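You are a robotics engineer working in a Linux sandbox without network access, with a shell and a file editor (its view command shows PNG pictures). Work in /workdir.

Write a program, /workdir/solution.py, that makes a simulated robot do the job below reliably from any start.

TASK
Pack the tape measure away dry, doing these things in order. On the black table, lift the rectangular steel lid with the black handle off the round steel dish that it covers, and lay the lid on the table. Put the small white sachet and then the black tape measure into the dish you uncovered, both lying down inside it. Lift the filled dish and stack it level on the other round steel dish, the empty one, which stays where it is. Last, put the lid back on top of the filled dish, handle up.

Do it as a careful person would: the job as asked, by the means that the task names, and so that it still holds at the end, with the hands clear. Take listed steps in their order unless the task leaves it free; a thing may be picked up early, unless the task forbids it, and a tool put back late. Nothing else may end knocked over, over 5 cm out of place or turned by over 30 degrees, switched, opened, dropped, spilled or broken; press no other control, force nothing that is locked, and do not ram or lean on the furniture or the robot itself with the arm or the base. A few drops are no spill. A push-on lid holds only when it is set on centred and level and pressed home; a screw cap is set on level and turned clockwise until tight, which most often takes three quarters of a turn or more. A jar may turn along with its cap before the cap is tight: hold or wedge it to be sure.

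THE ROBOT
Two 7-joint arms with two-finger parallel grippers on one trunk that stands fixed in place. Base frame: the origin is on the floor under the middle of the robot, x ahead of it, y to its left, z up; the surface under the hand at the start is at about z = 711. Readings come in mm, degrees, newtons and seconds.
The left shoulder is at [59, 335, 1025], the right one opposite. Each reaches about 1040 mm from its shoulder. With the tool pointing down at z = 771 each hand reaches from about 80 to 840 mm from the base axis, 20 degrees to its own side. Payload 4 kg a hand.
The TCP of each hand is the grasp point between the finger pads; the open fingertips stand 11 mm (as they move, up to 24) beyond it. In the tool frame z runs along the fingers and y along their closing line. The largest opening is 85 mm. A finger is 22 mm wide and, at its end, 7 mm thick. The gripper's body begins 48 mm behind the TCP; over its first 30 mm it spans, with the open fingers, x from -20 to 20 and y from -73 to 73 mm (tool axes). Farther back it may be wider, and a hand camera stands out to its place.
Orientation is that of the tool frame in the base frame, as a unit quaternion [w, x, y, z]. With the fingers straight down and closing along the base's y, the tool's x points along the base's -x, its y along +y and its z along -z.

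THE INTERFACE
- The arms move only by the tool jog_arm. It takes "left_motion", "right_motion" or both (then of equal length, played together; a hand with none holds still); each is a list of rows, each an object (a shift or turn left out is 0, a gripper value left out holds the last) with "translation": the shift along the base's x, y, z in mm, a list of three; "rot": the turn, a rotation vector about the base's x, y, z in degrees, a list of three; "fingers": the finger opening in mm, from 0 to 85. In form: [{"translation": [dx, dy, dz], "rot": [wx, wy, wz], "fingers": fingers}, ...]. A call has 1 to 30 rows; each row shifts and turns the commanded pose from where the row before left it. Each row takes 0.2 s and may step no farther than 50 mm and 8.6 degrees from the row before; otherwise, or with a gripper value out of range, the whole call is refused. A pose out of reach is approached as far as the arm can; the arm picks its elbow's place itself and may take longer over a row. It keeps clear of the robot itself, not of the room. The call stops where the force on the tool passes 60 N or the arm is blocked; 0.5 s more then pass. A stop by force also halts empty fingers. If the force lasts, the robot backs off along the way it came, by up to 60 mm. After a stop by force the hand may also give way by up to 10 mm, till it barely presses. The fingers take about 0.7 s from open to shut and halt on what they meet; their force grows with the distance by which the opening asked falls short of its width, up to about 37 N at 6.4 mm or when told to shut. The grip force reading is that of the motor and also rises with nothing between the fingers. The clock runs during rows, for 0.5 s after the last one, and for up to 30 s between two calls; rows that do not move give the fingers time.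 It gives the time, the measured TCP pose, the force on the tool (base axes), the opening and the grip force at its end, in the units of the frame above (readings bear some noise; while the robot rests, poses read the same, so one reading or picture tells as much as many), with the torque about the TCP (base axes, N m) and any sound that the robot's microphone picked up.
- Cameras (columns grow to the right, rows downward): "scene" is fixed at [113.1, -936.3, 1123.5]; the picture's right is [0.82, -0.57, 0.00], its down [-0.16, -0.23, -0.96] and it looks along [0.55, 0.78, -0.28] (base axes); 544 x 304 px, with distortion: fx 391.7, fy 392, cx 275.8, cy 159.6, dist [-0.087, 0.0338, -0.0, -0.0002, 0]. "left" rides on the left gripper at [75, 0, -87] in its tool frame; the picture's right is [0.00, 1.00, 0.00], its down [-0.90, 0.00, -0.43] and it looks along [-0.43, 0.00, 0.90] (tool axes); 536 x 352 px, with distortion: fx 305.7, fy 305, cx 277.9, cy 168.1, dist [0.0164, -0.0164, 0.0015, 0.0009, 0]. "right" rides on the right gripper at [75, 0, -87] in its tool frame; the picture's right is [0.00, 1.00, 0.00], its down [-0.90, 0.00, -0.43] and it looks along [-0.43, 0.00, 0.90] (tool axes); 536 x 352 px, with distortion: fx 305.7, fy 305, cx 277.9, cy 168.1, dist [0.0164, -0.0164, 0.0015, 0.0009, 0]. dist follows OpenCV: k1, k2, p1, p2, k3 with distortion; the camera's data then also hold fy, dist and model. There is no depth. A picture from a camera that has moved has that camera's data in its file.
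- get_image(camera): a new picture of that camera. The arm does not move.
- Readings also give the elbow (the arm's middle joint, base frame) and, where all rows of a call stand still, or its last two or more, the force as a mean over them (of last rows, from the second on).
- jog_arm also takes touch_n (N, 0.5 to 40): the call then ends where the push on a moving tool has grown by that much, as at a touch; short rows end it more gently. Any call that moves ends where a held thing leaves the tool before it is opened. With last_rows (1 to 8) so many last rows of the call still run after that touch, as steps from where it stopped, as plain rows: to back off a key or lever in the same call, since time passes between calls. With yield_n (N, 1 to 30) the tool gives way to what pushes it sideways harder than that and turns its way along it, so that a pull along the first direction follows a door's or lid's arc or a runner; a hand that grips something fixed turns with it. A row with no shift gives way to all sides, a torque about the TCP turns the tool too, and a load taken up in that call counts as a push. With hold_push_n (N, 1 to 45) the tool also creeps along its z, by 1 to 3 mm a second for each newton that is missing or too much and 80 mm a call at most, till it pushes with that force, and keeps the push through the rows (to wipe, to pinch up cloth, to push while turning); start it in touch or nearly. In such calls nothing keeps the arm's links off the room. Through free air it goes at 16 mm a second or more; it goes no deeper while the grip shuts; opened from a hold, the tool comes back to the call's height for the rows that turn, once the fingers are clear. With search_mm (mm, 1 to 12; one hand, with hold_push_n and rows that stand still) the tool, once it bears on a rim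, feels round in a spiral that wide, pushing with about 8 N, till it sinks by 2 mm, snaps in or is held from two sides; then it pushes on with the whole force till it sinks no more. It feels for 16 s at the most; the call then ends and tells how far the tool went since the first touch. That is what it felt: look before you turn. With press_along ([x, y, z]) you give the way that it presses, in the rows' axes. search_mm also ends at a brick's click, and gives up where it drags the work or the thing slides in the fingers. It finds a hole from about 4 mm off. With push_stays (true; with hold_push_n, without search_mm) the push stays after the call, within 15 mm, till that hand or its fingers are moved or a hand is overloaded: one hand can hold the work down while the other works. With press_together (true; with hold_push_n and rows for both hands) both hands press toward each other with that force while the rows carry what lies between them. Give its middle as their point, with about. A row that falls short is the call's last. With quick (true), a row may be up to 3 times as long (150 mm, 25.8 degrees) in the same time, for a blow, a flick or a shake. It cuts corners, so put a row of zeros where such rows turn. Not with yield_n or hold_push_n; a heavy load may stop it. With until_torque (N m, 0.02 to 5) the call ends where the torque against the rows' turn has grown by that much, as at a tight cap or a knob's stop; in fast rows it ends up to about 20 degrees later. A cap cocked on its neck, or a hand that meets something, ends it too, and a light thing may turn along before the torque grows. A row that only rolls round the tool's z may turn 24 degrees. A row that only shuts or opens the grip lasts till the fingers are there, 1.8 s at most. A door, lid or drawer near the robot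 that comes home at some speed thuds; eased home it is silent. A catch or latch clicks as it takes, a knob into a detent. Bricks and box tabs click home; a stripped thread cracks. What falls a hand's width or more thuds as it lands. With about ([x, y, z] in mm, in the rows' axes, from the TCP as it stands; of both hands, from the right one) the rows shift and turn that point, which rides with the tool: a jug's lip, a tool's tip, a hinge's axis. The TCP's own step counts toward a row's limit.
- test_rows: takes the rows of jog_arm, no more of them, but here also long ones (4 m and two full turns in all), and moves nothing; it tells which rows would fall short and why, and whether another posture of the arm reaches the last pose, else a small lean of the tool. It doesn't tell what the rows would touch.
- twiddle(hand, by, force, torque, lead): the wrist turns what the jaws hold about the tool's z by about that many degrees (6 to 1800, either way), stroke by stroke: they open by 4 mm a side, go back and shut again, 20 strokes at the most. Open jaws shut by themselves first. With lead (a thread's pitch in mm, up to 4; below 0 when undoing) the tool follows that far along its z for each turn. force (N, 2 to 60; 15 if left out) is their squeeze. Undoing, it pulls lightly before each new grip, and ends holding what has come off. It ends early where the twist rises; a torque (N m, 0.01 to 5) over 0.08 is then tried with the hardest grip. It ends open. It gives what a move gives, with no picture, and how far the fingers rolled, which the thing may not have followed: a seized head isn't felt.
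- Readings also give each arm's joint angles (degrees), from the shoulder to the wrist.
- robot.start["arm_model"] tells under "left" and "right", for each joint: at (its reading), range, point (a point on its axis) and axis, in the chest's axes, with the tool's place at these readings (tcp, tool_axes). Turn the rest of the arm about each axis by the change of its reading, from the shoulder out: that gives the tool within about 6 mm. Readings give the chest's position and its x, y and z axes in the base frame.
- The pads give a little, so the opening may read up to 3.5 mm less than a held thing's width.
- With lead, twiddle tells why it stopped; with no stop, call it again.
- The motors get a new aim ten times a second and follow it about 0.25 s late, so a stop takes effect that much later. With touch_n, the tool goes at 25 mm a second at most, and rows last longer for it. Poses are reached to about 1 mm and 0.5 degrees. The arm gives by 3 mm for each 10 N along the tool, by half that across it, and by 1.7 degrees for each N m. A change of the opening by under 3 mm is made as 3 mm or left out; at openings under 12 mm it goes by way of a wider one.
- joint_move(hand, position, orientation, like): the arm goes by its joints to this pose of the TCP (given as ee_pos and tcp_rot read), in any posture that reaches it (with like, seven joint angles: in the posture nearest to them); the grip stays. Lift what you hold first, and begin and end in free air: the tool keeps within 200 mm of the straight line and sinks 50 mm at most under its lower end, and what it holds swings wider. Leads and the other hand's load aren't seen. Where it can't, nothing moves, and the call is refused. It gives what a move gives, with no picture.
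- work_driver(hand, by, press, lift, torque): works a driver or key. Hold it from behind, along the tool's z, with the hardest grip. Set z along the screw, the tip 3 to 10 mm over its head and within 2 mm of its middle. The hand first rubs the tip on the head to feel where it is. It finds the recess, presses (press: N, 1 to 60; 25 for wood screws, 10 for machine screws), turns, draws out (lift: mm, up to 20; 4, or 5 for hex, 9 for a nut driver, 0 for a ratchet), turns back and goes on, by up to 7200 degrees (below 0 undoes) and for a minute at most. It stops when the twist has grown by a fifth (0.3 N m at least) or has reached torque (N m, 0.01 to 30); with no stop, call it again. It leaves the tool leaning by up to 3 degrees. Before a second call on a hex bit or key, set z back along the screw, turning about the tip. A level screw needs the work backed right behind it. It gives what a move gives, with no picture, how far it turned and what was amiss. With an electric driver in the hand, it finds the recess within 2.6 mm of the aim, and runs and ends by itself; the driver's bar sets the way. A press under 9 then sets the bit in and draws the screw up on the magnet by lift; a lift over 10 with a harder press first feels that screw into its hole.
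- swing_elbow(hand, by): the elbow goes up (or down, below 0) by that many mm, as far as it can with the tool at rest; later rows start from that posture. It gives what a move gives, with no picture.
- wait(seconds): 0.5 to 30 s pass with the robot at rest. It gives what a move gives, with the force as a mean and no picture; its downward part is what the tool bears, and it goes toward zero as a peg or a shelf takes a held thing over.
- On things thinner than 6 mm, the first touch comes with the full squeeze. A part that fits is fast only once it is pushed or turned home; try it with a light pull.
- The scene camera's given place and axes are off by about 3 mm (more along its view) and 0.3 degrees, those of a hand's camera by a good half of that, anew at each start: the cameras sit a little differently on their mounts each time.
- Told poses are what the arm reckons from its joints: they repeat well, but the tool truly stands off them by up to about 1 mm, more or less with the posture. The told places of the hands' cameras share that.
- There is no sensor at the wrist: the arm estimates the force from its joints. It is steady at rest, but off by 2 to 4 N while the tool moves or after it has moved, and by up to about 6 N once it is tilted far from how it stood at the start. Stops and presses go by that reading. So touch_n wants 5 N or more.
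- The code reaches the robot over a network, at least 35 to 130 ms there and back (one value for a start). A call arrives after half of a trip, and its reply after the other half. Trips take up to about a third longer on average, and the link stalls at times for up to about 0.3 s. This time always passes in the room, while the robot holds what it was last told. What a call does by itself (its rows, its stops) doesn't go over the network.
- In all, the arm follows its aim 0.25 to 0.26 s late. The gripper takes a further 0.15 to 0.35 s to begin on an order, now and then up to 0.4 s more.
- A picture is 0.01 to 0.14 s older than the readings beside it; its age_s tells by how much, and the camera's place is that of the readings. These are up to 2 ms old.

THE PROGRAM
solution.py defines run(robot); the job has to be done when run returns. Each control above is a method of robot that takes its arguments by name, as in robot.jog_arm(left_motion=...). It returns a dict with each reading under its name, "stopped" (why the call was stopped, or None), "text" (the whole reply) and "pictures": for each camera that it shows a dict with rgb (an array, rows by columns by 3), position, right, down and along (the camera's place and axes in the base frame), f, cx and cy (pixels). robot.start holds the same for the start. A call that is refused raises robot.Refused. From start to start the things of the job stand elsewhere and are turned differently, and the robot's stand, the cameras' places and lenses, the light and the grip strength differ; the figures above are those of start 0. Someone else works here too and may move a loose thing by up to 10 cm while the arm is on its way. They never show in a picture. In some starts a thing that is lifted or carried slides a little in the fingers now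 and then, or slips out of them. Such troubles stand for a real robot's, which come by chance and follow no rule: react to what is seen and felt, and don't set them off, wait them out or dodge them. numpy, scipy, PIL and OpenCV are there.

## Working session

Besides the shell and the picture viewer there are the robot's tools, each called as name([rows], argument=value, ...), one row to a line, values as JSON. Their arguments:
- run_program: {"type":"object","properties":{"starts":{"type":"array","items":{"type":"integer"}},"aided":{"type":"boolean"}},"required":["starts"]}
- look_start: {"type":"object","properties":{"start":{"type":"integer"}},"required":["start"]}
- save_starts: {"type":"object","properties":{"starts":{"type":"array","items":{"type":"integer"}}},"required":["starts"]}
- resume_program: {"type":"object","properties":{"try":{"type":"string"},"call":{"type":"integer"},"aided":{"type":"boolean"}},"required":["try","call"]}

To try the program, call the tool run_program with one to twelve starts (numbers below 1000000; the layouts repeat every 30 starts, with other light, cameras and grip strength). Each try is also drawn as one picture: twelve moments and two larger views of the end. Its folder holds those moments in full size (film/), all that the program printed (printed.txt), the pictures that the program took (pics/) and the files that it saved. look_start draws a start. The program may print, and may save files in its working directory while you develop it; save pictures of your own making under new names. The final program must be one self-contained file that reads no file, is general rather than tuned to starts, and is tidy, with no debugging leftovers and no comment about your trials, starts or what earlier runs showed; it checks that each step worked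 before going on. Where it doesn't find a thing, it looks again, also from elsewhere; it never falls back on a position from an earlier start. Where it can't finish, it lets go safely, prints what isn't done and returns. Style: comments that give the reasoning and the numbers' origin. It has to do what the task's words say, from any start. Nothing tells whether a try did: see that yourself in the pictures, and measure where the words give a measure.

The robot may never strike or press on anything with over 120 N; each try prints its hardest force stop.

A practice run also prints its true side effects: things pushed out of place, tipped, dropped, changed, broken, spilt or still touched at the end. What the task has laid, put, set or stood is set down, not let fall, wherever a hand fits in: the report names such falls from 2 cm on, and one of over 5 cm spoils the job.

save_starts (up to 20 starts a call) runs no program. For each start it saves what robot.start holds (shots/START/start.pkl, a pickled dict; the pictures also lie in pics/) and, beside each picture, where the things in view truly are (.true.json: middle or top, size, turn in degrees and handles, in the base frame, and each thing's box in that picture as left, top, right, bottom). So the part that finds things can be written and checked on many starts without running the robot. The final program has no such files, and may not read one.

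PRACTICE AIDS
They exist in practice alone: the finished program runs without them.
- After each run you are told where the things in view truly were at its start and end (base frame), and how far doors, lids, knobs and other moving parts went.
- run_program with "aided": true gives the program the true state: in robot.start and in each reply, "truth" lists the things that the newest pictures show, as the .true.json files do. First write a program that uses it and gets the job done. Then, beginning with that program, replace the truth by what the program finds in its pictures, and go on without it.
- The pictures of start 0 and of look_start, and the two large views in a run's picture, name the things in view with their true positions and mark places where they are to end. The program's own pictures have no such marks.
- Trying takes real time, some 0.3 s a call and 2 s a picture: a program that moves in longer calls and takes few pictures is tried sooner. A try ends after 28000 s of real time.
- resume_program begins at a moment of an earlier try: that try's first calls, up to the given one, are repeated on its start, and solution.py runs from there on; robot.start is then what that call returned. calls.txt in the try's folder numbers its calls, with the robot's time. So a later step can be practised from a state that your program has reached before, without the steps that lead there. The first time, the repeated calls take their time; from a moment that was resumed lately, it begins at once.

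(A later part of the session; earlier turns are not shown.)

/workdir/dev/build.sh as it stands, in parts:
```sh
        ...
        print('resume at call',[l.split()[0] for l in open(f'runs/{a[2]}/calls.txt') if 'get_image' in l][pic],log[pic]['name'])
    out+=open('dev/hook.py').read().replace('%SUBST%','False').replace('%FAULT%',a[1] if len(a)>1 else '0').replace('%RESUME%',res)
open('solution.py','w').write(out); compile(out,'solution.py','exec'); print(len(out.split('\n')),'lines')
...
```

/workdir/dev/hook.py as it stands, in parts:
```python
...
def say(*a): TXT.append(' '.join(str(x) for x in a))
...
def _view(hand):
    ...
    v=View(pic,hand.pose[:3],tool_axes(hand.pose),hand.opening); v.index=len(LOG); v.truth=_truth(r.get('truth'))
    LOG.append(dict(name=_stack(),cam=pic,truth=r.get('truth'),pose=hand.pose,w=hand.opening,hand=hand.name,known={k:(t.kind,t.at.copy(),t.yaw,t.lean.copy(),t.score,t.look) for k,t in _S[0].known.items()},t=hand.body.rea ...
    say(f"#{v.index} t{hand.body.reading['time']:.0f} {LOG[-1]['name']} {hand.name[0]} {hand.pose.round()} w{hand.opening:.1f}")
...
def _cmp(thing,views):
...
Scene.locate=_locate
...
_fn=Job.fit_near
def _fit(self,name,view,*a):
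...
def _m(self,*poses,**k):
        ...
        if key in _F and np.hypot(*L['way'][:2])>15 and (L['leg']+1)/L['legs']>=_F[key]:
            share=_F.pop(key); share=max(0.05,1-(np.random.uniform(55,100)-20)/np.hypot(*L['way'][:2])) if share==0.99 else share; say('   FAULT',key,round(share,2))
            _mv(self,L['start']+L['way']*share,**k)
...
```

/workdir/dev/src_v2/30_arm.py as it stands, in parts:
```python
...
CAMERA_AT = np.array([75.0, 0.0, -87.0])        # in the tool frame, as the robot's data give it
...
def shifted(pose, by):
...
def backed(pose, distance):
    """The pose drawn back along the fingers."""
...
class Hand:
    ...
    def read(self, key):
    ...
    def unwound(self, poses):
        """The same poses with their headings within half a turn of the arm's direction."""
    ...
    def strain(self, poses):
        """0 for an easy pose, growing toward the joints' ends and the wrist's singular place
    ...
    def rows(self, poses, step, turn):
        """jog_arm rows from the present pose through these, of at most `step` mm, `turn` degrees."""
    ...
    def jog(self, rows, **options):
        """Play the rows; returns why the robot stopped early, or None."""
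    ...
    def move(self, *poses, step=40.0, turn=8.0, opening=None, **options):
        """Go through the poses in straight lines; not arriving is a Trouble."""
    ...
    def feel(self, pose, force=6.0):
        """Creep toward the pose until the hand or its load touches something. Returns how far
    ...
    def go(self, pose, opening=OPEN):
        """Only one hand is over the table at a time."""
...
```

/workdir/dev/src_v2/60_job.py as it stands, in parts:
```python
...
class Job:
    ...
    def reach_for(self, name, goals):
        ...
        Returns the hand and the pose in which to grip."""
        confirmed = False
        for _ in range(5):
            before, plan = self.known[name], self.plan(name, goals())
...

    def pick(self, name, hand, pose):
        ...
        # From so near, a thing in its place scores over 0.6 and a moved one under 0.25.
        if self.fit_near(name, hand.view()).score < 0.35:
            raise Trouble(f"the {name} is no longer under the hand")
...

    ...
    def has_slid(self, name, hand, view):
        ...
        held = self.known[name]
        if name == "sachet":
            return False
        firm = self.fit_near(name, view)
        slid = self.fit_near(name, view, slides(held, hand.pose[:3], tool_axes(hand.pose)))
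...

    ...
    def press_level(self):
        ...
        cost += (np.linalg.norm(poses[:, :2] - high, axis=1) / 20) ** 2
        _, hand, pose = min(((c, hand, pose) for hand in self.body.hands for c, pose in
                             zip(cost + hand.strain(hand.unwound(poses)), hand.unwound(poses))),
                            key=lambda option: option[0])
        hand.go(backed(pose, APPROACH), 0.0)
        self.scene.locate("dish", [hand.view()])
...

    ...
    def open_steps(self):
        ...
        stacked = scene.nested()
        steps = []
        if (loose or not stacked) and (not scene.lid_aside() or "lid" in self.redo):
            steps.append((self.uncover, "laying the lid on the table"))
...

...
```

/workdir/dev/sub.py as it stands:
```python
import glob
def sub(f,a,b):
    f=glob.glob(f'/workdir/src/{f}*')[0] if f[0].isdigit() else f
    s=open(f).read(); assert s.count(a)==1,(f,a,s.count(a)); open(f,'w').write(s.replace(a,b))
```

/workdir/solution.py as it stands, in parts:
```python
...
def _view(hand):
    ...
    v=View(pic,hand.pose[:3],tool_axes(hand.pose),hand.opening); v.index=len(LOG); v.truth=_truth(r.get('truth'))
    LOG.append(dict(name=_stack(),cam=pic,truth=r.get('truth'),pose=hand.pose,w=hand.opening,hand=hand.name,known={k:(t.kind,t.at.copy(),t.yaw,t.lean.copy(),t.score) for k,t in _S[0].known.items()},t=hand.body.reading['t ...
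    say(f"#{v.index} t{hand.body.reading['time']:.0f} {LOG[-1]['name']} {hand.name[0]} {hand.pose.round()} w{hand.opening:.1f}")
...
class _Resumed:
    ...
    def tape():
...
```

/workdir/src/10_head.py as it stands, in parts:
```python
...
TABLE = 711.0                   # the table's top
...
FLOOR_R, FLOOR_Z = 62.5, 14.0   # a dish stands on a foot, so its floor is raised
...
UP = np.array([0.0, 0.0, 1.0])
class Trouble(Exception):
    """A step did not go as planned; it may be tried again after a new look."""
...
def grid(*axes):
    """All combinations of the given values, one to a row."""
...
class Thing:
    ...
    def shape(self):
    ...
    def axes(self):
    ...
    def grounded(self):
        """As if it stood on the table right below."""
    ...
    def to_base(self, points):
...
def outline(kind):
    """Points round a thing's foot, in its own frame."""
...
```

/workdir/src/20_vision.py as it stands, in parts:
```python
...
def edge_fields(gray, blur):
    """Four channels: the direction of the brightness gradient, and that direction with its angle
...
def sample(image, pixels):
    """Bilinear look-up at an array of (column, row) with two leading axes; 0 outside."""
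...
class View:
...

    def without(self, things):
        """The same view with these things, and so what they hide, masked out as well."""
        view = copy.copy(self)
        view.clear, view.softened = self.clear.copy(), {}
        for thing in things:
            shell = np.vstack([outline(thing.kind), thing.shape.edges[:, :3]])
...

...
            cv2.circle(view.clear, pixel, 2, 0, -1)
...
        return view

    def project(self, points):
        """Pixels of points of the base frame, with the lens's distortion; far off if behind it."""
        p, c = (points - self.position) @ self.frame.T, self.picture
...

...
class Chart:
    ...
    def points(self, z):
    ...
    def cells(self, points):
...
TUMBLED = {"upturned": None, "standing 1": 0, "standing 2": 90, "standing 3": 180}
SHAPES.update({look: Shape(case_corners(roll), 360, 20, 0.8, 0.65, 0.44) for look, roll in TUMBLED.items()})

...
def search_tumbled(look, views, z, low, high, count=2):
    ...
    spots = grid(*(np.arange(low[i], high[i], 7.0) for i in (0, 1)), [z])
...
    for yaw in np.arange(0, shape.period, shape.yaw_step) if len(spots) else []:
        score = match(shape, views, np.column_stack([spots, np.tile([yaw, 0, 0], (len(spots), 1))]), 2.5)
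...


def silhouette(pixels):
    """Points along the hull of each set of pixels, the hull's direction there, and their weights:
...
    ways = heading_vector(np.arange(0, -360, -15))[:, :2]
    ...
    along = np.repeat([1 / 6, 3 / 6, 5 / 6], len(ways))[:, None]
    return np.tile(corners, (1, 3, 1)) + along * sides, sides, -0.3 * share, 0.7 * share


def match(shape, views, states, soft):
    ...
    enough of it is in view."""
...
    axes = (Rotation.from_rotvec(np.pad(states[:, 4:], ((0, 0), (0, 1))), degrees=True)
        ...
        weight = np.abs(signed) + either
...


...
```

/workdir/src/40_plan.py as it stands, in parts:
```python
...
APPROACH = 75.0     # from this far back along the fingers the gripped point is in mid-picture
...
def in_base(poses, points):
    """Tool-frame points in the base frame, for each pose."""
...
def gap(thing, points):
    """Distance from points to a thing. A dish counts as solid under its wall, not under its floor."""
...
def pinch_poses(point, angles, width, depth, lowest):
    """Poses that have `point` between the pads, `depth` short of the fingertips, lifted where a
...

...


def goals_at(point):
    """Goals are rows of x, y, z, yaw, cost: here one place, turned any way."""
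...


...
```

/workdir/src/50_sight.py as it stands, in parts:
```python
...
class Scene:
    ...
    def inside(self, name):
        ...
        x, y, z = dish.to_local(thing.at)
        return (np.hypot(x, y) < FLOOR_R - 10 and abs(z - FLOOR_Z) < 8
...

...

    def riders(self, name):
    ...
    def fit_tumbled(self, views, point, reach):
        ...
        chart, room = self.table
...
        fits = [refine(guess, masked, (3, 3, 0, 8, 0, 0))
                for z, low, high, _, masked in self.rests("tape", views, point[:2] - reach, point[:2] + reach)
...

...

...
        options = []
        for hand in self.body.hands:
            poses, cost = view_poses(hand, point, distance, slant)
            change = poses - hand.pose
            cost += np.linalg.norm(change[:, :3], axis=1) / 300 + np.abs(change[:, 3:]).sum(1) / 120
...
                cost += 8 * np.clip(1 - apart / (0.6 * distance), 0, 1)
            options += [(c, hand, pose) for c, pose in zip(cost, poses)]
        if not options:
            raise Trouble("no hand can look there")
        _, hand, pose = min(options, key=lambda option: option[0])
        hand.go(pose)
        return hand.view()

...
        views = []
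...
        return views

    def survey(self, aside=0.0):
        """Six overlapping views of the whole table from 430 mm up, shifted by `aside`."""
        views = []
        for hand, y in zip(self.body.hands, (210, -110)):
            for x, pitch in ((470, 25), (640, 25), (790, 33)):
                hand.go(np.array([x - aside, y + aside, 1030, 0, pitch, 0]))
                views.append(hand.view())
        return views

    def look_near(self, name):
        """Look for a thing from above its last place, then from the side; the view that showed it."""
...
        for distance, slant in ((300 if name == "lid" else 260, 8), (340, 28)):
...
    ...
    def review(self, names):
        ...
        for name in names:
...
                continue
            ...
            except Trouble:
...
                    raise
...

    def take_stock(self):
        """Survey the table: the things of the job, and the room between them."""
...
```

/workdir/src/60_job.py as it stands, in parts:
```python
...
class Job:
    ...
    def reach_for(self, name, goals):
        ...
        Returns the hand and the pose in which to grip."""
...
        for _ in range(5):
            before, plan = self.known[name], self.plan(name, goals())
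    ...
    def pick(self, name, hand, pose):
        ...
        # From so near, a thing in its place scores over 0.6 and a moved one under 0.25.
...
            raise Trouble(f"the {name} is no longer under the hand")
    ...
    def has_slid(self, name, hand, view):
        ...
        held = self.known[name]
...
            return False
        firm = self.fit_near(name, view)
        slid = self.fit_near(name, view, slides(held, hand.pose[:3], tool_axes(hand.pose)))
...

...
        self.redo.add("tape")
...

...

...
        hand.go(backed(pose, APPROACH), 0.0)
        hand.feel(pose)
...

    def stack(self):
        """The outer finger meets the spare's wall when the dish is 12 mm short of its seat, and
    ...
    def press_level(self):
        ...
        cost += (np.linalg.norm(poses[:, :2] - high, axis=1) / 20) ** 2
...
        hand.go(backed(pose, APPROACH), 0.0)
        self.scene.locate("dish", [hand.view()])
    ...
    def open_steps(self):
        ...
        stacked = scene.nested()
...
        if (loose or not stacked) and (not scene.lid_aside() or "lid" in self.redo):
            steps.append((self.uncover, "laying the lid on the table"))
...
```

```bash
cd /workdir; python3 - <<'E'
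exec(open('dev/sub.py').read())
sub('20','''    def without(self, things, specks=np.zeros((0, 3))):
        """The same view with these things, and so what they hide, and these points masked out."""
        view = copy.copy(self)
        view.clear, view.softened = self.clear.copy(), {}
        for pixel in self.project(specks).astype(int).tolist():
            cv2.circle(view.clear, pixel, 2, 0, -1)
''','''    def without(self, things):
        """The same view with these things, and so what they hide, masked out as well."""
        view = copy.copy(self)
        view.clear, view.softened = self.clear.copy(), {}
''')
sub('20','''    def project(self, points):
''','''    def for_black(self, clutter):
        """The view made fit for finding the tape's bare case: these points are masked out, and
        edges of tint count too, as the table is bluish and the case is not."""
        view = self.without([])
        for pixel in self.project(clutter).astype(int).tolist():
            cv2.circle(view.clear, pixel, 2, 0, -1)
        rgb = cv2.GaussianBlur(self.rgb, (0, 0), 1.5) + 5
        view.sharp = edge_fields((self.gray + 20) * (rgb[..., 2] / rgb[..., 0]) ** 2 - 20, 0.9)
        return view

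    def project(self, points):
''')
sub('20','''-DARK * share, (1 - DARK) * share
DARK=0.3
''','''-0.3 * share, 0.7 * share

''')
sub('20','''    a dark thing's outline is as often a glint as a step down."""''','''    the outline of a dark thing is not always darker inside, as its bevel may glint."""''')
sub('20','360, 20, 0.8, 0.75, 0.42)','360, 20, 0.8, 0.65, 0.44)')
sub('20','''    spots = spots[np.all([sample(v.clear, v.project(spots[None] + 25 * UP))[0] > 0.5 for v in views], 0)]
''','''    spots = spots[sum(sample(view.clear, view.project(spots[None] + 25 * UP))[0] for view in views) > 1.5]
''')
sub('20','edges, scores = shape.edges, []','edges, total, seen = shape.edges, 0, 0')
sub('20','''        seen = (sample(view.clear, pixels) * weight).sum(1)
        scores.append(np.minimum(fit, weight).sum(1) / np.maximum(seen, shape.in_view))
    return np.mean(scores, 0)
''','''        total += np.minimum(fit, weight).sum(1)
        seen += (sample(view.clear, pixels) * weight).sum(1)
    return total / np.maximum(seen, shape.in_view * len(views))
''')
# ---- plan
sub('40','''def goals_at(point):''','''def easiest(hands, poses, cost):
    """The hand and the pose for which the cost and the strain add up to the least."""
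    total = np.array([cost + hand.strain(hand.unwound(poses)) for hand in hands])
    which, index = np.unravel_index(np.argmin(total), total.shape)
    return hands[which], hands[which].unwound(poses[index])


def goals_at(point):''')
# ---- sight
sub('50','''        return (np.hypot(x, y) < FLOOR_R - 10 and abs(z - FLOOR_Z) < 8
                and np.hypot(*(thing.lean - dish.lean)) < 12)
''','''        return (np.hypot(x, y) < FLOOR_R - 10 and abs(z - FLOOR_Z) < 8
                and np.hypot(*(thing.lean - dish.lean)) < 12 and not self.standing(name))

    def standing(self, name):
        return name in self.known and self.known[name].look.startswith("standing")
''')
sub('50','''        views = [view.without([], chart.points(TABLE + 3)[room < 1]) for view in views]
''','''        views = [view.without(self.mistaken).for_black(chart.points(TABLE + 3)[room < 1]) for view in views]
''')
s=open('src/50_sight.py').read()
a=s.index('    def look_at'); b=s.index('    def take_stock')
s=s[:a]+'''    def look_at(self, point, distance, slant, unlike=()):
        """A view of the point by the hand that gets there most easily, from another side than
        the views `unlike`."""
        options = []
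        for hand in self.body.hands:
            poses, cost = view_poses(hand, point, distance, slant)
            change = poses - hand.pose
            cost += np.linalg.norm(change[:, :3], axis=1) / 300 + np.abs(change[:, 3:]).sum(1) / 120
            for view in unlike:
                apart = np.linalg.norm(in_base(poses, CAMERA_AT[None])[:, 0] - view.position, axis=1)
                cost += 8 * np.clip(1 - apart / (0.6 * distance), 0, 1)
            options += [(c, hand, pose) for c, pose in zip(cost, poses)]
        if not options:
            raise Trouble("no hand can look there")
        _, hand, pose = min(options, key=lambda option: option[0])
        hand.go(pose)
        return hand.view()

    def look_round(self, point, distance):
        """Three views of the point: from above and from two sides."""
        views = []
        for slant in (8, 28, 28):
            views.append(self.look_at(point, distance, slant, views))
        return views

    def survey(self, aside=0.0):
        """Six overlapping views of the whole table from 430 mm up, shifted by `aside`."""
        views = []
        for hand, y in zip(self.body.hands, (210, -110)):
            for x, pitch in ((470, 25), (640, 25), (790, 33)):
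                hand.go(np.array([x - aside, y + aside, 1030, 0, pitch, 0]))
                views.append(hand.view())
        return views

    def look_near(self, name):
        """Look for a thing from above its last place, then from the side; the view that showed it."""
        point, views = self.known[name].at, []
        for distance, slant in ((300 if name == "lid" else 260, 8), (340, 28)):
            views.append(self.look_at(point, distance, slant, views))
            if self.locate(name, views[-1:]):
                return views[-1]
        return None

    def look_for_tumbled(self):
        """A tape that falls on a rim turns over and bounces by up to 170 mm. The likeliest places
        in views from afar are looked at from nearer by. Returns a view that showed it."""
        point = self.known["tape"].grounded.at
        wide = self.look_round(point, 380)
        for _ in range(3):
            guess = self.fit_tumbled(wide, point, 190)
            views = self.look_round(guess.at + 20 * UP, 270)
            if self.locate("tape", views):
                return views[0]
            fit = self.fit_tumbled(views, guess.at, 30)
            if fit.score > fit.shape.enough:
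                self.update("tape", fit)
                return views[0]
            self.mistaken.append(guess)
        return None

    def look_everywhere(self, name):
        """Survey the table from two sets of places. A find has to be borne out from nearer by."""
        before = dict(self.known)
        for aside in (0, 70):
            views = self.survey(aside)
            while len(self.mistaken) < 4 and self.locate(name, views, anywhere=True):
                view = self.look_near(name)
                if view:
                    return view
                self.mistaken.append(self.known.pop(name))
                self.known.update(before)
        return None

    def seek(self, name):
        """Look for a thing near its last place, then all over the table; the view that showed it."""
        looks = [partial(self.look_everywhere, name)]
        if name in self.known:
            looks[:0] = [partial(self.look_near, name)] + [self.look_for_tumbled] * (name == "tape")
        for look in looks:
            try:
                view = look()
            finally:
                self.mistaken.clear()
            if view:
                return view
        raise Trouble(f"the {name} is not to be seen")

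    def review(self, names):
        """Look at these things again, unless they are hidden. One view shows a dish's contents."""
        view = None
        for name in names:
            beneath = name == "sachet" and self.riders("dish") == list(CONTENTS)
            if self.under(name, "lid") or beneath and self.known[name].apart(self.known["tape"]) < 15:
                continue
            if view and self.inside(name) and self.locate(name, [view]):
                continue
            try:
                view = self.seek(name)
            except Trouble:
                if not beneath:
                    raise
                # A sachet that was in the dish and is nowhere else has got under the tape.
                self.known[name] = replace(self.known[name], at=self.known["tape"].at)

'''+s[b:]
s=s.replace('''            beneath = name == "sachet" and self.riders("dish") == list(CONTENTS)
            if self.under(name, "lid") or beneath and self''','''            by_tape = name == "sachet" and self.inside("sachet") and self.inside("tape")
            if self.under(name, "lid") or by_tape and self''').replace("if not beneath:","if not by_tape:")
open('src/50_sight.py','w').write(s)
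# ---- job
sub('60','''        confirmed = False
''','''        confirmed = self.known[name].look in TUMBLED    # no single view shows such a tape well
''')
sub('60','''        if self.fit_near(name, hand.view()).score < 0.35:''','''        if self.known[name].look not in TUMBLED and self.fit_near(name, hand.view()).score < 0.35:''')
sub('60','''        if name == "sachet":
            return False
        firm''','''        if name == "sachet" or held.look in TUMBLED:
            return False
        firm''')
sub('60','''        _, hand, pose = min(((c, hand, pose) for hand in self.body.hands for c, pose in
                             zip(cost + hand.strain(hand.unwound(poses)), hand.unwound(poses))),
                            key=lambda option: option[0])
''','''        hand, pose = easiest(self.body.hands, poses, cost)
''')
sub('60','''    def stack(self):''','''    def topple(self):
        """A tape that fell and stands on its rim is laid over with the shut fingers, toward the side
        with more room. They meet it 47 mm up, over a dish's rim; it tips once they are 9 mm past
        its middle."""
        self.doubtful = ["dish", "tape"]
        self.redo.add("tape")
        tape, (chart, room) = self.known["tape"], self.scene.table

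        def room_at(side):
            fallen = tape.to_base(outline("tape") + [0, 45 * side, 5])
            return min(sample(room, chart.cells(fallen[None])).min(),
                       *(gap(thing, fallen).min() for thing in self.scene.others("tape", "sachet")))

        way = max((1, -1), key=room_at) * tape.axes[:, 1]
        start, angles = tape.at + 47 * UP - 40 * way, grid(np.arange(0, 360, 30), [0, 15, 30, 45], [0])
        hand, pose = easiest(self.body.hands, pinch_poses(start, angles, 0, 0, 0), angles[:, 1] / 15)
        hand.go(backed(pose, APPROACH), 0.0)
        hand.feel(pose)
        hand.jog(hand.rows([shifted(hand.pose, 65 * way)], 5.0, 2.0), touch_n=10.0)
        hand.move(shifted(hand.pose, 50 * UP), step=15.0)

    def stack(self):''')
sub('60','''        steps = []
        if (loose or''','''        steps = [(self.topple, "laying the fallen tape down")] if scene.standing("tape") else []
        if (loose or''')
sub('dev/hook.py','t.lean.copy(),t.score)','t.lean.copy(),t.score,t.look)')
sub('dev/hook.py','_fn=Job.fit_near','''_ft=Scene.fit_tumbled
def _ftt(self,views,*a):
    f=_ft(self,views,*a); say(f"   tumbled {f.look} {f.at} y{f.yaw:.0f} s{f.score:.2f}{_cmp(f,views)[1].replace('BAD','')}"); return f
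Scene.fit_tumbled=_ftt
_fn=Job.fit_near''')
sub('dev/hook.py',"share=_F.pop(key);","share=_F.pop(key); share=max(0.05,1-(np.random.uniform(55,100)-20)/np.hypot(*L['way'][:2])) if share==0.99 else share;")
E
sed -i 's/^DARK=.*/K=0/' dev/t17.py; OMP_NUM_THREADS=1 python3 dev/t17.py 2>&1 | tail; OMP_NUM_THREADS=1 python3 dev/replay.py 012_start118 2>&1 | tail -22; dev/build.sh dev "['pack:tape@0.99']"
```

```text
[] ok 24 of 29 true q [42.6 51.8 59.5 64.6] false q [35.5 40.8 45.6]
    39#26 t 53 z743 | upturned s0.45 e 6 dy176 false0.31 2s
    39#35 t180 z728 | upturned s0.42 e 7 dy174 false0.36 3s
    45#24 t180 z728 | upturned s0.42 e 5 dy 29 false0.27 2s
    45#33 t 90 z739 | standing 2 s0.31 e72 dy-27 false0.32 2s
    49#21 t168 z729 | upturned s0.62 e 9 dy-80 false0.37 2s
start118 survey lid s1.00 err[ 2.  -1.4  0. ] dyaw0 tilt0.0/0 10.7s
start118 survey spare s0.90 err[0.7 0.1 0. ] dyaw0 tilt0.0/0 1.0s
start118 survey sachet s0.87 err[ 5.1 -0.1  0. ] dyaw0 tilt0.0/0 3.3s
start118 survey tape s0.83 err[ 3.1  0.3 -0.5] dyaw-2 tilt0.0/0 8.0s
   6 transfer:lid/reach_for lid s1.00 err[ 0.5 -1.9  0. ] dyaw-0 tilt0.0/0 0.4s
   11 iew/seek:lid/look_near lid s1.00 err[ 2.1 -1.2  0. ] dyaw-0 tilt0.0/0 0.4s
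Traceback (most recent call last):
  File "/workdir/dev/replay.py", line 23, in <module>
    t0=time.time(); ok=sc.locate(n,[mkview(l)]); print('  ',i,nm[-22:],n,ok and f"s{sc.known[n].score:.2f}"+cmp(sc.known[n],truths(l['truth'] or [])),'%.1fs'%(time.time()-t0))
                       ~~~~~~~~~^^^^^^^^^^^^^^^
  File "<string>", line 1155, in locate
  File "<string>", line 1112, in fits
  File "<string>", line 1097, in rests
TypeError: can't multiply sequence by non-int of type 'numpy.bool'
1759 lines
```

```bash
cd /workdir && wc -l src/*.py && cat src/50_sight.py
```

```text
  133 src/10_head.py
  360 src/20_vision.py
  251 src/30_arm.py
  272 src/40_plan.py
  278 src/50_sight.py
  335 src/60_job.py
 1629 total
# ---------------------------------------------------------------------------------------------
# Keeping track of the things
# ---------------------------------------------------------------------------------------------

KINDS = {"lid": "lid", "dish": "dish", "spare": "dish", "sachet": "sachet", "tape": "tape"}
CONTENTS = ("tape", "sachet")
MOVED = 120.0       # someone may move a thing by 100 mm; it is looked for this far round
LID_RISE = 4.0      # the tape's clip stands 5 mm over the rim and props the lid's middle up by this


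class Scene:
    """Where the things are, as far as the hand cameras have shown. The dish is the one that the
    lid covers at the start, the spare is the other one."""

    def __init__(self, body):
        self.body = body
        self.known = {}         # name: where it was last seen
        self.table = None       # the chart of the bare table
        self.mistaken = []      # finds that a closer look did not bear out

    # --- what the known places mean ----------------------------------------------------------

    def others(self, *names):
        return [thing for name, thing in self.known.items() if name not in names]

    def seen(self, name):
        """The dish is at first only presumed, under the lid."""
        return name in self.known and self.known[name].score > 0

    def inside(self, name):
        """Whether it lies flat on the dish's floor."""
        if name not in self.known or "dish" not in self.known:
            return False
        thing, dish = self.known[name], self.known["dish"]
        x, y, z = dish.to_local(thing.at)
        return (np.hypot(x, y) < FLOOR_R - 10 and abs(z - FLOOR_Z) < 8
                and np.hypot(*(thing.lean - dish.lean)) < 12 and not self.standing(name))

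    def standing(self, name):
        return name in self.known and self.known[name].look.startswith("standing")

    def riders(self, name):
        """The things that go along with it."""
        return [n for n in CONTENTS if name == "dish" and self.inside(n)]

    def under(self, name, cover):
        """Whether one thing is hidden by the other."""
        low, high = self.known.get(name), self.known.get(cover)
        return bool(low and high and high.at[2] > low.at[2] + 7 and high.apart(low) < 60)

    def lid_aside(self):
        lid = self.known["lid"]
        return lid.at[2] < TABLE + 8 and lid.tilt < 6

    def nested(self):
        dish = self.known.get("dish")
        return self.under("spare", "dish") and dish.at[2] < TABLE + FLOOR_Z + 8 and dish.tilt < 12

    def covered(self):
        lid, dish = self.known["lid"], self.known["dish"]
        return lid.apart(dish) < 8 and abs(lid.at[2] - dish.at[2] - RIM_Z - LID_RISE) < 8 and lid.tilt < 9

    def update(self, name, thing):
        """Note a thing's new place; what lies in it goes along."""
        last = self.known.get(name)
        for rider in self.riders(name):
            self.known[rider] = self.known[rider].following(last.at, thing.at, thing.axes @ last.axes.T)
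        self.known[name] = thing

    # --- finding things in pictures ----------------------------------------------------------

    def rests(self, name, views, low, high):
        """Where the thing may rest within a box: height, corners, the thing that bears it, and the
        views without what stands higher. The dish only gets into the spare by being carried."""
        places = [(TABLE, low, high, None)]
        if name == "lid":
            places.append((TABLE + RIM_Z, low, high, None))
        if name == "lid" and self.nested():
            places.append((TABLE + FLOOR_Z + RIM_Z + LID_RISE, low, high, None))
        lifted = name == "dish" and self.known[name].at[2] > TABLE + 5
        for bearer in ("dish", "spare", "lid") if name in CONTENTS else ["spare"] * lifted:
            thing = self.known.get(bearer)
            rise, reach = (LID_PLATE, 100) if bearer == "lid" else (FLOOR_Z, 55)
            if thing and np.all((low - reach < thing.at[:2]) & (thing.at[:2] < high + reach)):
                places.append((thing.at[2] + rise, thing.at[:2] - reach, thing.at[:2] + reach, bearer))
        for z, low, high, bearer in places:
            above = [t for n, t in self.known.items() if n not in (name, bearer) and name != "lid"
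                     and t.at[2] + HEIGHTS[t.kind] > z + 5 and not self.under(n, bearer)]
            yield z, low, high, bearer, [view.without(above) for view in views]

    def fits(self, name, views, box):
        """The best few level fits in each view, on each thing that may bear it, each with its view.
        The camera's errors differ from view to view by more than the width of a sharp edge, so
        the views are not pooled."""
        kind, last = KINDS[name], self.known.get(name)
        for z, low, high, bearer, masked in self.rests(name, views, *box):
            look = "sachet on steel" if name == "sachet" and bearer else kind
            for view in masked:
                guesses, least = search(kind, look, view, z, low, high), 0
                if last and abs(last.at[2] - z) < 7:
                    guesses.append(replace(last.level, at=np.array([*last.at[:2], z]), look=look))
                if name == "dish" and bearer:   # the empty spare fits one 14 mm higher nearly as well
                    spare = search(kind, look, view, TABLE, low, high)[0]
                    least = refine(spare, [view], (3, 3, 0, 0, 0, 0)).score + 0.1
                for guess in guesses:
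                    fit = refine(guess, [view], (3, 3, 0, 3, 0, 0))
                    if name == "sachet" and not bearer:
                        fit.score *= paper_likeness(fit, view)
                    if fit.score > least and self.possible(name, fit):
                        yield fit, view

    def possible(self, name, fit):
        """A leaning thing is propped up, not sunk into the table, and a dish in the very place of
        the spare is the spare."""
        spare, flat = self.known.get("spare"), fit.at[2] < TABLE + 6
        lowest = fit.to_base(0.7 * outline(fit.kind))[:, 2].min()
        return (lowest > TABLE - 5 and fit.tilt < (1 if flat else 40)
                and not (name == "dish" and flat and spare and fit.apart(spare) < RIM_R)
                and all(fit.apart(wrong) > 25 for wrong in self.mistaken))

    def leaning(self, name, fits):
        """The best of the level fits, or a leaning one that scores clearly better. A slight lean
        is common; a wide one, after a fall, is only tried when nothing level fits well."""
        level, view = fits[0]
        best, tries = level, [(level, view, (3,) * 6, level.score + (0.1 if name == "tape" else 0.03))]
        if level.score < level.shape.enough + 0.12:
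            needed = max(level.score + 0.15, level.shape.enough + 0.08)
            tries += [(fit, view, (8, 8, 10, 8, 12, 12), needed) for fit, view in fits[:4]]
        for guess, view, spread, needed in tries:
            fit = refine(guess, [view], spread)
            if fit.score > max(best.score, needed) and fit.tilt > 1.5 and self.possible(name, fit):
                best = fit
        return best

    def locate(self, name, views, anywhere=False, level=False):
        """Find the thing in these views, near where it last was or anywhere; True if found."""
        last = self.known.get(name)
        box = WORK_AREA if anywhere or not last else (last.at[:2] - MOVED, last.at[:2] + MOVED)
        fits = sorted(self.fits(name, views, box), reverse=True, key=lambda f: (
            f[0].score - f[0].shape.enough + 0.05 * bool(last and f[0].apart(last) < 8)))
        if not fits:
            return False
        best = fits[0][0] if level or name == "sachet" else self.leaning(name, fits)
        if best.score < best.shape.enough:
            return False
        if last:
            best.yaw = last.yaw + wrap(best.yaw - last.yaw, best.shape.period)
        self.update(name, best)
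        if name == "lid" and best.at[2] > TABLE + 30 and not self.seen("dish"):
            self.known["dish"] = Thing("dish", best.grounded.at)
        if last and best.apart(last) > 8:
            for rider in self.riders(name):     # it may have been turned as well
                self.locate(rider, views)
        return True

    def fit_tumbled(self, views, point, reach):
        """The best fit of a tape whose clip does not show. Black on black, its silhouette is faint
        and like others in any one view, so here the views are pooled and the clutter is masked."""
        chart, room = self.table
        views = [view.without(self.mistaken).for_black(chart.points(TABLE + 3)[room < 1]) for view in views]
        fits = [refine(guess, masked, (3, 3, 0, 8, 0, 0))
                for z, low, high, _, masked in self.rests("tape", views, point[:2] - reach, point[:2] + reach)
                for look in TUMBLED for guess in search_tumbled(look, masked, z, low, high)]
        return max(fits, key=lambda fit: fit.score, default=Thing("tape", point))

    # --- taking the pictures -----------------------------------------------------------------

    def look_at(self, point, distance, slant, unlike=()):
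        """A view of the point by the hand that gets there most easily, from another side than
        the views `unlike`."""
        options = []
        for hand in self.body.hands:
            poses, cost = view_poses(hand, point, distance, slant)
            change = poses - hand.pose
            cost += np.linalg.norm(change[:, :3], axis=1) / 300 + np.abs(change[:, 3:]).sum(1) / 120
            for view in unlike:
                apart = np.linalg.norm(in_base(poses, CAMERA_AT[None])[:, 0] - view.position, axis=1)
                cost += 8 * np.clip(1 - apart / (0.6 * distance), 0, 1)
            options += [(c, hand, pose) for c, pose in zip(cost, poses)]
        if not options:
            raise Trouble("no hand can look there")
        _, hand, pose = min(options, key=lambda option: option[0])
        hand.go(pose)
        return hand.view()

    def look_round(self, point, distance):
        """Three views of the point: from above and from two sides."""
        views = []
        for slant in (8, 28, 28):
            views.append(self.look_at(point, distance, slant, views))
        return views

    def survey(self, aside=0.0):
        """Six overlapping views of the whole table from 430 mm up, shifted by `aside`."""
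        views = []
        for hand, y in zip(self.body.hands, (210, -110)):
            for x, pitch in ((470, 25), (640, 25), (790, 33)):
                hand.go(np.array([x - aside, y + aside, 1030, 0, pitch, 0]))
                views.append(hand.view())
        return views

    def look_near(self, name):
        """Look for a thing from above its last place, then from the side; the view that showed it."""
        point, views = self.known[name].at, []
        for distance, slant in ((300 if name == "lid" else 260, 8), (340, 28)):
            views.append(self.look_at(point, distance, slant, views))
            if self.locate(name, views[-1:]):
                return views[-1]
        return None

    def look_for_tumbled(self):
        """A tape that falls on a rim turns over and bounces by up to 170 mm. The likeliest places
        in views from afar are looked at from nearer by. Returns a view that showed it."""
        point = self.known["tape"].grounded.at
        wide = self.look_round(point, 380)
        for _ in range(3):
            guess = self.fit_tumbled(wide, point, 190)
            views = self.look_round(guess.at + 20 * UP, 270)
            if self.locate("tape", views):
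                return views[0]
            fit = self.fit_tumbled(views, guess.at, 30)
            if fit.score > fit.shape.enough:
                self.update("tape", fit)
                return views[0]
            self.mistaken.append(guess)
        return None

    def look_everywhere(self, name):
        """Survey the table from two sets of places. A find has to be borne out from nearer by."""
        before = dict(self.known)
        for aside in (0, 70):
            views = self.survey(aside)
            while len(self.mistaken) < 4 and self.locate(name, views, anywhere=True):
                view = self.look_near(name)
                if view:
                    return view
                self.mistaken.append(self.known.pop(name))
                self.known.update(before)
        return None

    def seek(self, name):
        """Look for a thing near its last place, then all over the table; the view that showed it."""
        looks = [partial(self.look_everywhere, name)]
        if name in self.known:
            looks[:0] = [partial(self.look_near, name)] + [self.look_for_tumbled] * (name == "tape")
        for look in looks:
            try:
                view = look()
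            finally:
                self.mistaken.clear()
            if view:
                return view
        raise Trouble(f"the {name} is not to be seen")

    def review(self, names):
        """Look at these things again, unless they are hidden. One view shows a dish's contents."""
        view = None
        for name in names:
            by_tape = name == "sachet" and self.inside("sachet") and self.inside("tape")
            if self.under(name, "lid") or by_tape and self.known[name].apart(self.known["tape"]) < 15:
                continue
            if view and self.inside(name) and self.locate(name, [view]):
                continue
            try:
                view = self.seek(name)
            except Trouble:
                if not by_tape:
                    raise
                # A sachet that was in the dish and is nowhere else has got under the tape.
                self.known[name] = replace(self.known[name], at=self.known["tape"].at)

    def take_stock(self):
        """Survey the table: the things of the job, and the room between them."""
        views = self.survey()
        for name in ("lid", "spare", "sachet", "tape"):
            if not self.locate(name, views, anywhere=True) and name in ("lid", "spare"):
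                self.seek(name)
        self.table = free_table(views, self.others())
```

```bash
cd /workdir && cat src/60_job.py
```

```text
# ---------------------------------------------------------------------------------------------
# The job
# ---------------------------------------------------------------------------------------------

class Job:
    def __init__(self, robot):
        self.body = Body(robot)
        self.scene = Scene(self.body)
        self.known = self.scene.known
        self.doubtful = []      # things to be looked at before the next step is chosen
        self.redo = set()       # things to be taken and set down again even if they lie right
        self.presses = 0

    # --- planning ----------------------------------------------------------------------------

    def carry_height(self, name):
        """Foot height that clears a dish's rim, and the tape and the stack where they are higher."""
        others = self.scene.others(name, *self.scene.riders(name))
        return max([TABLE + RIM_Z] + [thing.at[2] + HEIGHTS[thing.kind] for thing in others]) + OVER

    def beside_goal(self, name):
        """What the hand must keep off when it sets the thing down."""
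        return self.scene.others(name, *self.scene.riders(name), *(["spare"] if name == "dish" else []))

    def plan(self, name, goals):
        """The best way to take the thing to one of the goals, or None."""
        thing = self.known[name]
        chart, room = self.scene.table

        def grip_cost(picks, points):
            if name == "dish":      # the nearer the tape, the less its weight pulls at the grip
                return np.linalg.norm(picks[:, :2] - self.known["tape"].at[:2], axis=1) / 15
            near_clutter = np.clip(1 - sample(room, chart.cells(points)) / 10, 0, 1)
            return 4 * (near_clutter * (points[..., 2] < TABLE + 25)).max(1) * (thing.at[2] < TABLE + 5)

        beside = [t for n, t in self.known.items() if n != name and not self.scene.under(n, name)]
        return plan_transfer(self.body.hands, thing.level, goals, beside, self.beside_goal(name),
                             self.carry_height(name), grip_cost)

    def table_goals(self, name, place_cost):
        others = self.scene.others(name, *self.scene.riders(name))
        return goals_on_table(KINDS[name], self.scene.table, others, place_cost)

    # --- taking hold -------------------------------------------------------------------------

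    def reach_for(self, name, goals):
        """Bring a hand to just short of the grip, following the thing if it has been moved.
        Returns the hand and the pose in which to grip."""
        confirmed = self.known[name].look in TUMBLED    # no single view shows such a tape well
        for _ in range(5):
            before, plan = self.known[name], self.plan(name, goals())
            if not plan:
                raise Trouble(f"no hand can take the {name} from where it is to where it belongs")
            pose = moved_with(plan.pick, before.level, before)
            plan.hand.go(backed(pose, APPROACH), GRIPS[before.kind].wide)
            if not self.scene.locate(name, [plan.hand.view()]) and not confirmed:
                self.scene.review([name] + self.scene.riders(name))
                confirmed = self.known[name].apart(before) < 5     # it only shows badly from here
                continue
            after = self.known[name]
            if np.linalg.norm(after.at - before.at) < 8 and abs(after.yaw - before.yaw) < 7:
                return plan.hand, moved_with(plan.pick, before.level, after)
        raise Trouble(f"the {name} does not stay in one place")

    def pick(self, name, hand, pose):
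        """Go the last stretch by feel, see that the thing is still there, and grip."""
        grip = GRIPS[KINDS[name]]
        hand.move(backed(pose, 50), step=15.0)
        hand.trim(backed(pose, 50))
        short = hand.feel(pose)
        if short is None and name == "sachet":      # 4 mm thick: the fingertips feel for the table
            short = hand.feel(shifted(pose, -16 * UP))
            short = short and short - 16
        if short is not None:
            if short > 13:
                raise Trouble(f"a finger met something on the way to the {name}")
            # Closing fingertips swing forward, so a hand that touched down has to rise by that.
            swing = (fingertip(grip.holds[0]) - fingertip(grip.wide)) * -tool_axes(pose)[2, 2]
            hand.jog([{"translation": [0, 0, swing + (0 if name == "sachet" else 2)]}])
        # From so near, a thing in its place scores over 0.6 and a moved one under 0.25.
        if self.known[name].look not in TUMBLED and self.fit_near(name, hand.view()).score < 0.35:
            raise Trouble(f"the {name} is no longer under the hand")
        for opening in grip.asked:
            hand.grip(opening)
            if self.holds(name, hand):
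                return
        raise Trouble(f"the {name} is not between the fingers")

    def fit_near(self, name, view, pool=None):
        """The best fit within a few millimetres and degrees of the known place, or of the pool."""
        view = view.without([self.known[rider] for rider in self.scene.riders(name)])
        return refine(self.known[name], [view], (2,) * 6 if pool is None else (3,) * 6, pool)

    def holds(self, name, hand):
        low, high = GRIPS[KINDS[name]].holds
        return max(low, hand.asked + 1.5) < hand.opening < high

    # --- carrying ----------------------------------------------------------------------------

    @contextmanager
    def bearing(self, name, hand):
        """Round a move with a load: keep track of the load, and make sure it is still held."""
        before = hand.pose
        try:
            yield
        finally:
            turn = tool_axes(hand.pose) @ tool_axes(before).T
            self.scene.update(name, self.known[name].following(before[:3], hand.pose[:3], turn))
            if not self.holds(name, hand):
                self.redo.add(name)
                raise Trouble(f"the {name} slipped out of the fingers")

    def has_slid(self, name, hand, view):
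        """Whether the thing sits clearly otherwise in the fingers than it did; if so, notes how.
        Fits at this range stray by up to 5 degrees and 10 mm, and the touch takes up that much."""
        held = self.known[name]
        if name == "sachet" or held.look in TUMBLED:
            return False
        firm = self.fit_near(name, view)
        slid = self.fit_near(name, view, slides(held, hand.pose[:3], tool_axes(hand.pose)))
        far = np.hypot(*(slid.lean - held.lean)) > 7 or np.linalg.norm(slid.at - held.at) > 12
        if far and slid.score > max(firm.score + 0.08, SHAPES[held.kind].enough):
            self.scene.update(name, slid)
            return True
        return name == "dish" and max(firm.score, slid.score) < 0.35

    def carry(self, name, hand, pose):
        """Carry the thing to the pose in legs, with a look after each. Returns the last view, or
        None as soon as the thing has slid."""
        start = hand.pose
        way = pose - start
        length = max(np.linalg.norm(way[:3]), RIM_R * np.radians(abs(way[3])))
        legs = 1 if np.hypot(*way[:2]) < 15 else int(length / GRIPS[KINDS[name]].leg) + 1
        for leg in range(legs):
            with self.bearing(name, hand):
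                hand.move(start + way * (leg + 1) / legs, step=22.0, turn=6.0)
            view = hand.view()
            if self.has_slid(name, hand, view):
                if name == "dish":      # what is left of the hold cannot keep it level
                    raise Trouble("the dish slid in the fingers")
                return None
        return view

    def lower(self, name, hand, pose, early):
        """Lower the thing by feel. True if it came to rest at the pose, or up to `early` mm sooner."""
        with self.bearing(name, hand):
            hand.trim(np.array([*pose[:2], hand.pose[2], *pose[3:]]))
            short = hand.feel(shifted(pose, -10 * UP))
        return short is not None and short < 10 + early

    def deliver(self, name, hand, goals, onto, early):
        """Take the held thing to a goal and set it down there. It is planned anew, and levelled,
        whenever it has slid or the thing `onto` turns out to stand elsewhere."""
        for _ in range(6):
            held, target, height = self.known[name], self.known[onto], self.carry_height(name)
            level = moved_with(hand.pose, held, held.level)
            plan = plan_place(hand, level, held.level, goals(), self.beside_goal(name), height)
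            if not plan:
                break
            view = (self.carry(name, hand, shifted(level, (height - held.at[2]) * UP))
                    and self.carry(name, hand, shifted(plan.place, (height - plan.goal[2]) * UP)))
            if view:
                self.scene.locate(onto, [view], level=True)     # if the load hides it, the touch tells
                if self.known[onto].apart(target) < 5 and self.lower(name, hand, plan.place, early):
                    return
        raise Trouble(f"the {name} did not come to rest in its place")

    def set_aside(self, name, hand):
        """Set the held thing down, as it hangs, on the nearest place that will bear it."""
        held = self.known[name]
        sag = np.abs(outline(held.kind)).max() * np.sin(np.radians(held.tilt))
        height = self.carry_height(name) + sag

        def way(spots):
            return np.linalg.norm((spots[:, :3] - held.at)[:, :2], axis=1) / 12

        goals = self.table_goals(name, way)
        if name == "dish":
            nest = goals_at(self.known["spare"].at + FLOOR_Z * UP)
            goals = np.vstack([goals, np.column_stack([nest[:, :4], way(nest)])])
        plan = plan_place(hand, hand.pose, held, goals, self.beside_goal(name), height)
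        with suppress(Trouble), self.bearing(name, hand):
            if plan and np.hypot(*(plan.goal[:2] - held.at[:2])) > 20:
                hand.move(shifted(hand.pose, (height - held.at[2]) * UP),
                          shifted(plan.place, (height - plan.goal[2]) * UP), step=22.0, turn=6.0)
        with suppress(Trouble), self.bearing(name, hand):
            # 12 N is enough to swing a sagging thing back in the fingers until it stands flat.
            hand.feel(shifted(hand.pose, (TABLE - self.known[name].at[2] - sag - 10) * UP), 12.0)

    def let_go(self, name, hand):
        """Open, and draw the fingers out the way they point."""
        wider = hand.opening + 9 * self.holds(name, hand)
        hand.grip(np.clip(wider, GRIPS[KINDS[name]].loose, OPEN))
        hand.jog(hand.rows([backed(hand.pose, 30)], 8.0, 8.0))
        hand.jog(hand.rows([hand.raised(backed(hand.pose, 30), CLEAR_Z)], 30.0, 8.0))

    def transfer(self, name, goals, onto, early):
        """Move a thing to one of the `goals()`, which depend on where the thing `onto` is. If no
        one grip serves at both ends, it goes as far as a handier place on the table."""
        self.redo.discard(name)
        if not self.plan(name, goals()):
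            goals = partial(self.table_goals, name,
                            partial(onward_cost, self.body.hands, target=self.known[onto]))
        hand, pose = self.reach_for(name, goals)
        try:
            self.pick(name, hand, pose)
            self.deliver(name, hand, goals, onto, early)
        except Trouble:
            if self.holds(name, hand):
                self.set_aside(name, hand)
            raise
        finally:
            self.let_go(name, hand)

    # --- the steps ---------------------------------------------------------------------------

    def uncover(self):
        """The lid goes where it is easy to take on to the spare, out of the filled dish's way."""
        def place_cost(spots):
            dish, spare = self.known["dish"], self.known["spare"]
            off_path = np.min([np.linalg.norm(spots - point, axis=1)
                               for point in np.linspace(dish.at, spare.at, 9)], 0)
            return (onward_cost(self.body.hands, spots, spare)
                    + 3 * np.clip(1 - off_path / (RIM_R + LID_SIZE[0] / 2), 0, 1))

        self.doubtful = ["lid"]
        self.transfer("lid", partial(self.table_goals, "lid", place_cost), "dish", 18)

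    def pack(self, name):
        def goals():
            packed = [self.known[n] for n in self.scene.riders("dish") if n != name]
            return goals_inside(name, self.known["dish"].level, packed)

        self.scene.review([name] if self.scene.inside("sachet") else ["dish", name])
        if name == "sachet" and self.scene.inside("tape"):
            self.redo.add("tape")       # the tape goes in after the sachet
        self.doubtful = ["dish", name]
        self.transfer(name, goals, "dish", 8 if name == "sachet" else 14)

    def topple(self):
        """A tape that fell and stands on its rim is laid over with the shut fingers, toward the side
        with more room. They meet it 47 mm up, over a dish's rim; it tips once they are 9 mm past
        its middle."""
        self.doubtful = ["dish", "tape"]
        self.redo.add("tape")
        tape, (chart, room) = self.known["tape"], self.scene.table

        def room_at(side):
            fallen = tape.to_base(outline("tape") + [0, 45 * side, 5])
            return min(sample(room, chart.cells(fallen[None])).min(),
                       *(gap(thing, fallen).min() for thing in self.scene.others("tape", "sachet")))

        way = max((1, -1), key=room_at) * tape.axes[:, 1]
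        start, angles = tape.at + 47 * UP - 40 * way, grid(np.arange(0, 360, 30), [0, 15, 30, 45], [0])
        hand, pose = easiest(self.body.hands, pinch_poses(start, angles, 0, 0, 0), angles[:, 1] / 15)
        hand.go(backed(pose, APPROACH), 0.0)
        hand.feel(pose)
        hand.jog(hand.rows([shifted(hand.pose, 65 * way)], 5.0, 2.0), touch_n=10.0)
        hand.move(shifted(hand.pose, 50 * UP), step=15.0)

    def stack(self):
        """The outer finger meets the spare's wall when the dish is 12 mm short of its seat, and
        the dish slides the rest. On the spare's rim it would touch 28 mm short."""
        self.scene.seek("spare")
        self.doubtful = ["dish", *CONTENTS]
        self.transfer("dish", lambda: goals_at(self.known["spare"].at + FLOOR_Z * UP), "spare", 20)

    def press_level(self):
        """A dish that wedged on its way into the spare is seated by pressing its high side, along
        the wall so that the stack does not tip; 14 N at first, harder if that does not do it."""
        self.presses += 1
        self.doubtful = ["dish"]
        dish = self.known["dish"]
        high = dish.at[:2] - RIM_R * dish.axes[:2, 2] / np.linalg.norm(dish.axes[:2, 2])
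        poses, cost = grasps(dish.level)
        poses = backed(poses, WALL_HOLD)
        cost += (np.linalg.norm(poses[:, :2] - high, axis=1) / 20) ** 2
        hand, pose = easiest(self.body.hands, poses, cost)
        hand.go(backed(pose, APPROACH), 0.0)
        self.scene.locate("dish", [hand.view()])
        pose = shifted(pose, self.known["dish"].grounded.at - dish.grounded.at)
        hand.move(backed(pose, 25), step=15.0)
        hand.jog(hand.rows([backed(pose, -14)], 4.0, 2.0), touch_n=6.0 + 8 * self.presses)
        hand.move(backed(pose, APPROACH), step=15.0)

    def cover(self):
        self.doubtful = ["lid", "dish"]
        self.transfer("lid", lambda: goals_at(self.known["dish"].at + (RIM_Z + LID_RISE) * UP), "dish", 16)

    def open_steps(self):
        """The steps that the things' places do not show as done, in their order, with their words."""
        scene = self.scene
        if not scene.table:
            return [(scene.take_stock, "finding the things, and all that follows")]
        loose = [name for name in ("sachet", "tape") if not scene.inside(name) or name in self.redo]
        stacked = scene.nested()
        steps = [(self.topple, "laying the fallen tape down")] if scene.standing("tape") else []
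        if (loose or not stacked) and (not scene.lid_aside() or "lid" in self.redo):
            steps.append((self.uncover, "laying the lid on the table"))
        steps += [(partial(self.pack, name), f"putting the {name} into the dish") for name in loose]
        if not stacked:
            steps.append((self.stack, "stacking the dish on the other one"))
        elif scene.lid_aside() and self.known["dish"].tilt > 2.2 and self.presses < 3:
            steps.append((self.press_level, "seating the dish level"))
        if steps or not scene.covered() or "lid" in self.redo:
            steps.append((self.cover, "putting the lid back on"))
        return steps

    def work(self):
        """Look at what the last step changed, then do the first step that is open, until none is.
        The same trouble six times over is taken to be lasting."""
        troubles = []
        for _ in range(40):
            try:
                self.scene.review(self.doubtful)
                self.doubtful = []
                steps = self.open_steps()
                if not steps:
                    return
                steps[0][0]()
            except Trouble as trouble:
                print(f"Trouble: {trouble}.")
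                troubles.append(str(trouble))
                if troubles.count(str(trouble)) == 6:
                    return


def run(robot):
    job = Job(robot)
    job.work()
    for hand in job.body.hands:
        with suppress(Trouble):
            hand.park()
    undone = [words for _, words in job.open_steps()] + [f"checking the {name}" for name in job.doubtful]
    print(f"Not done: {'; '.join(undone)}." if undone else "The tape measure is packed away.")
```

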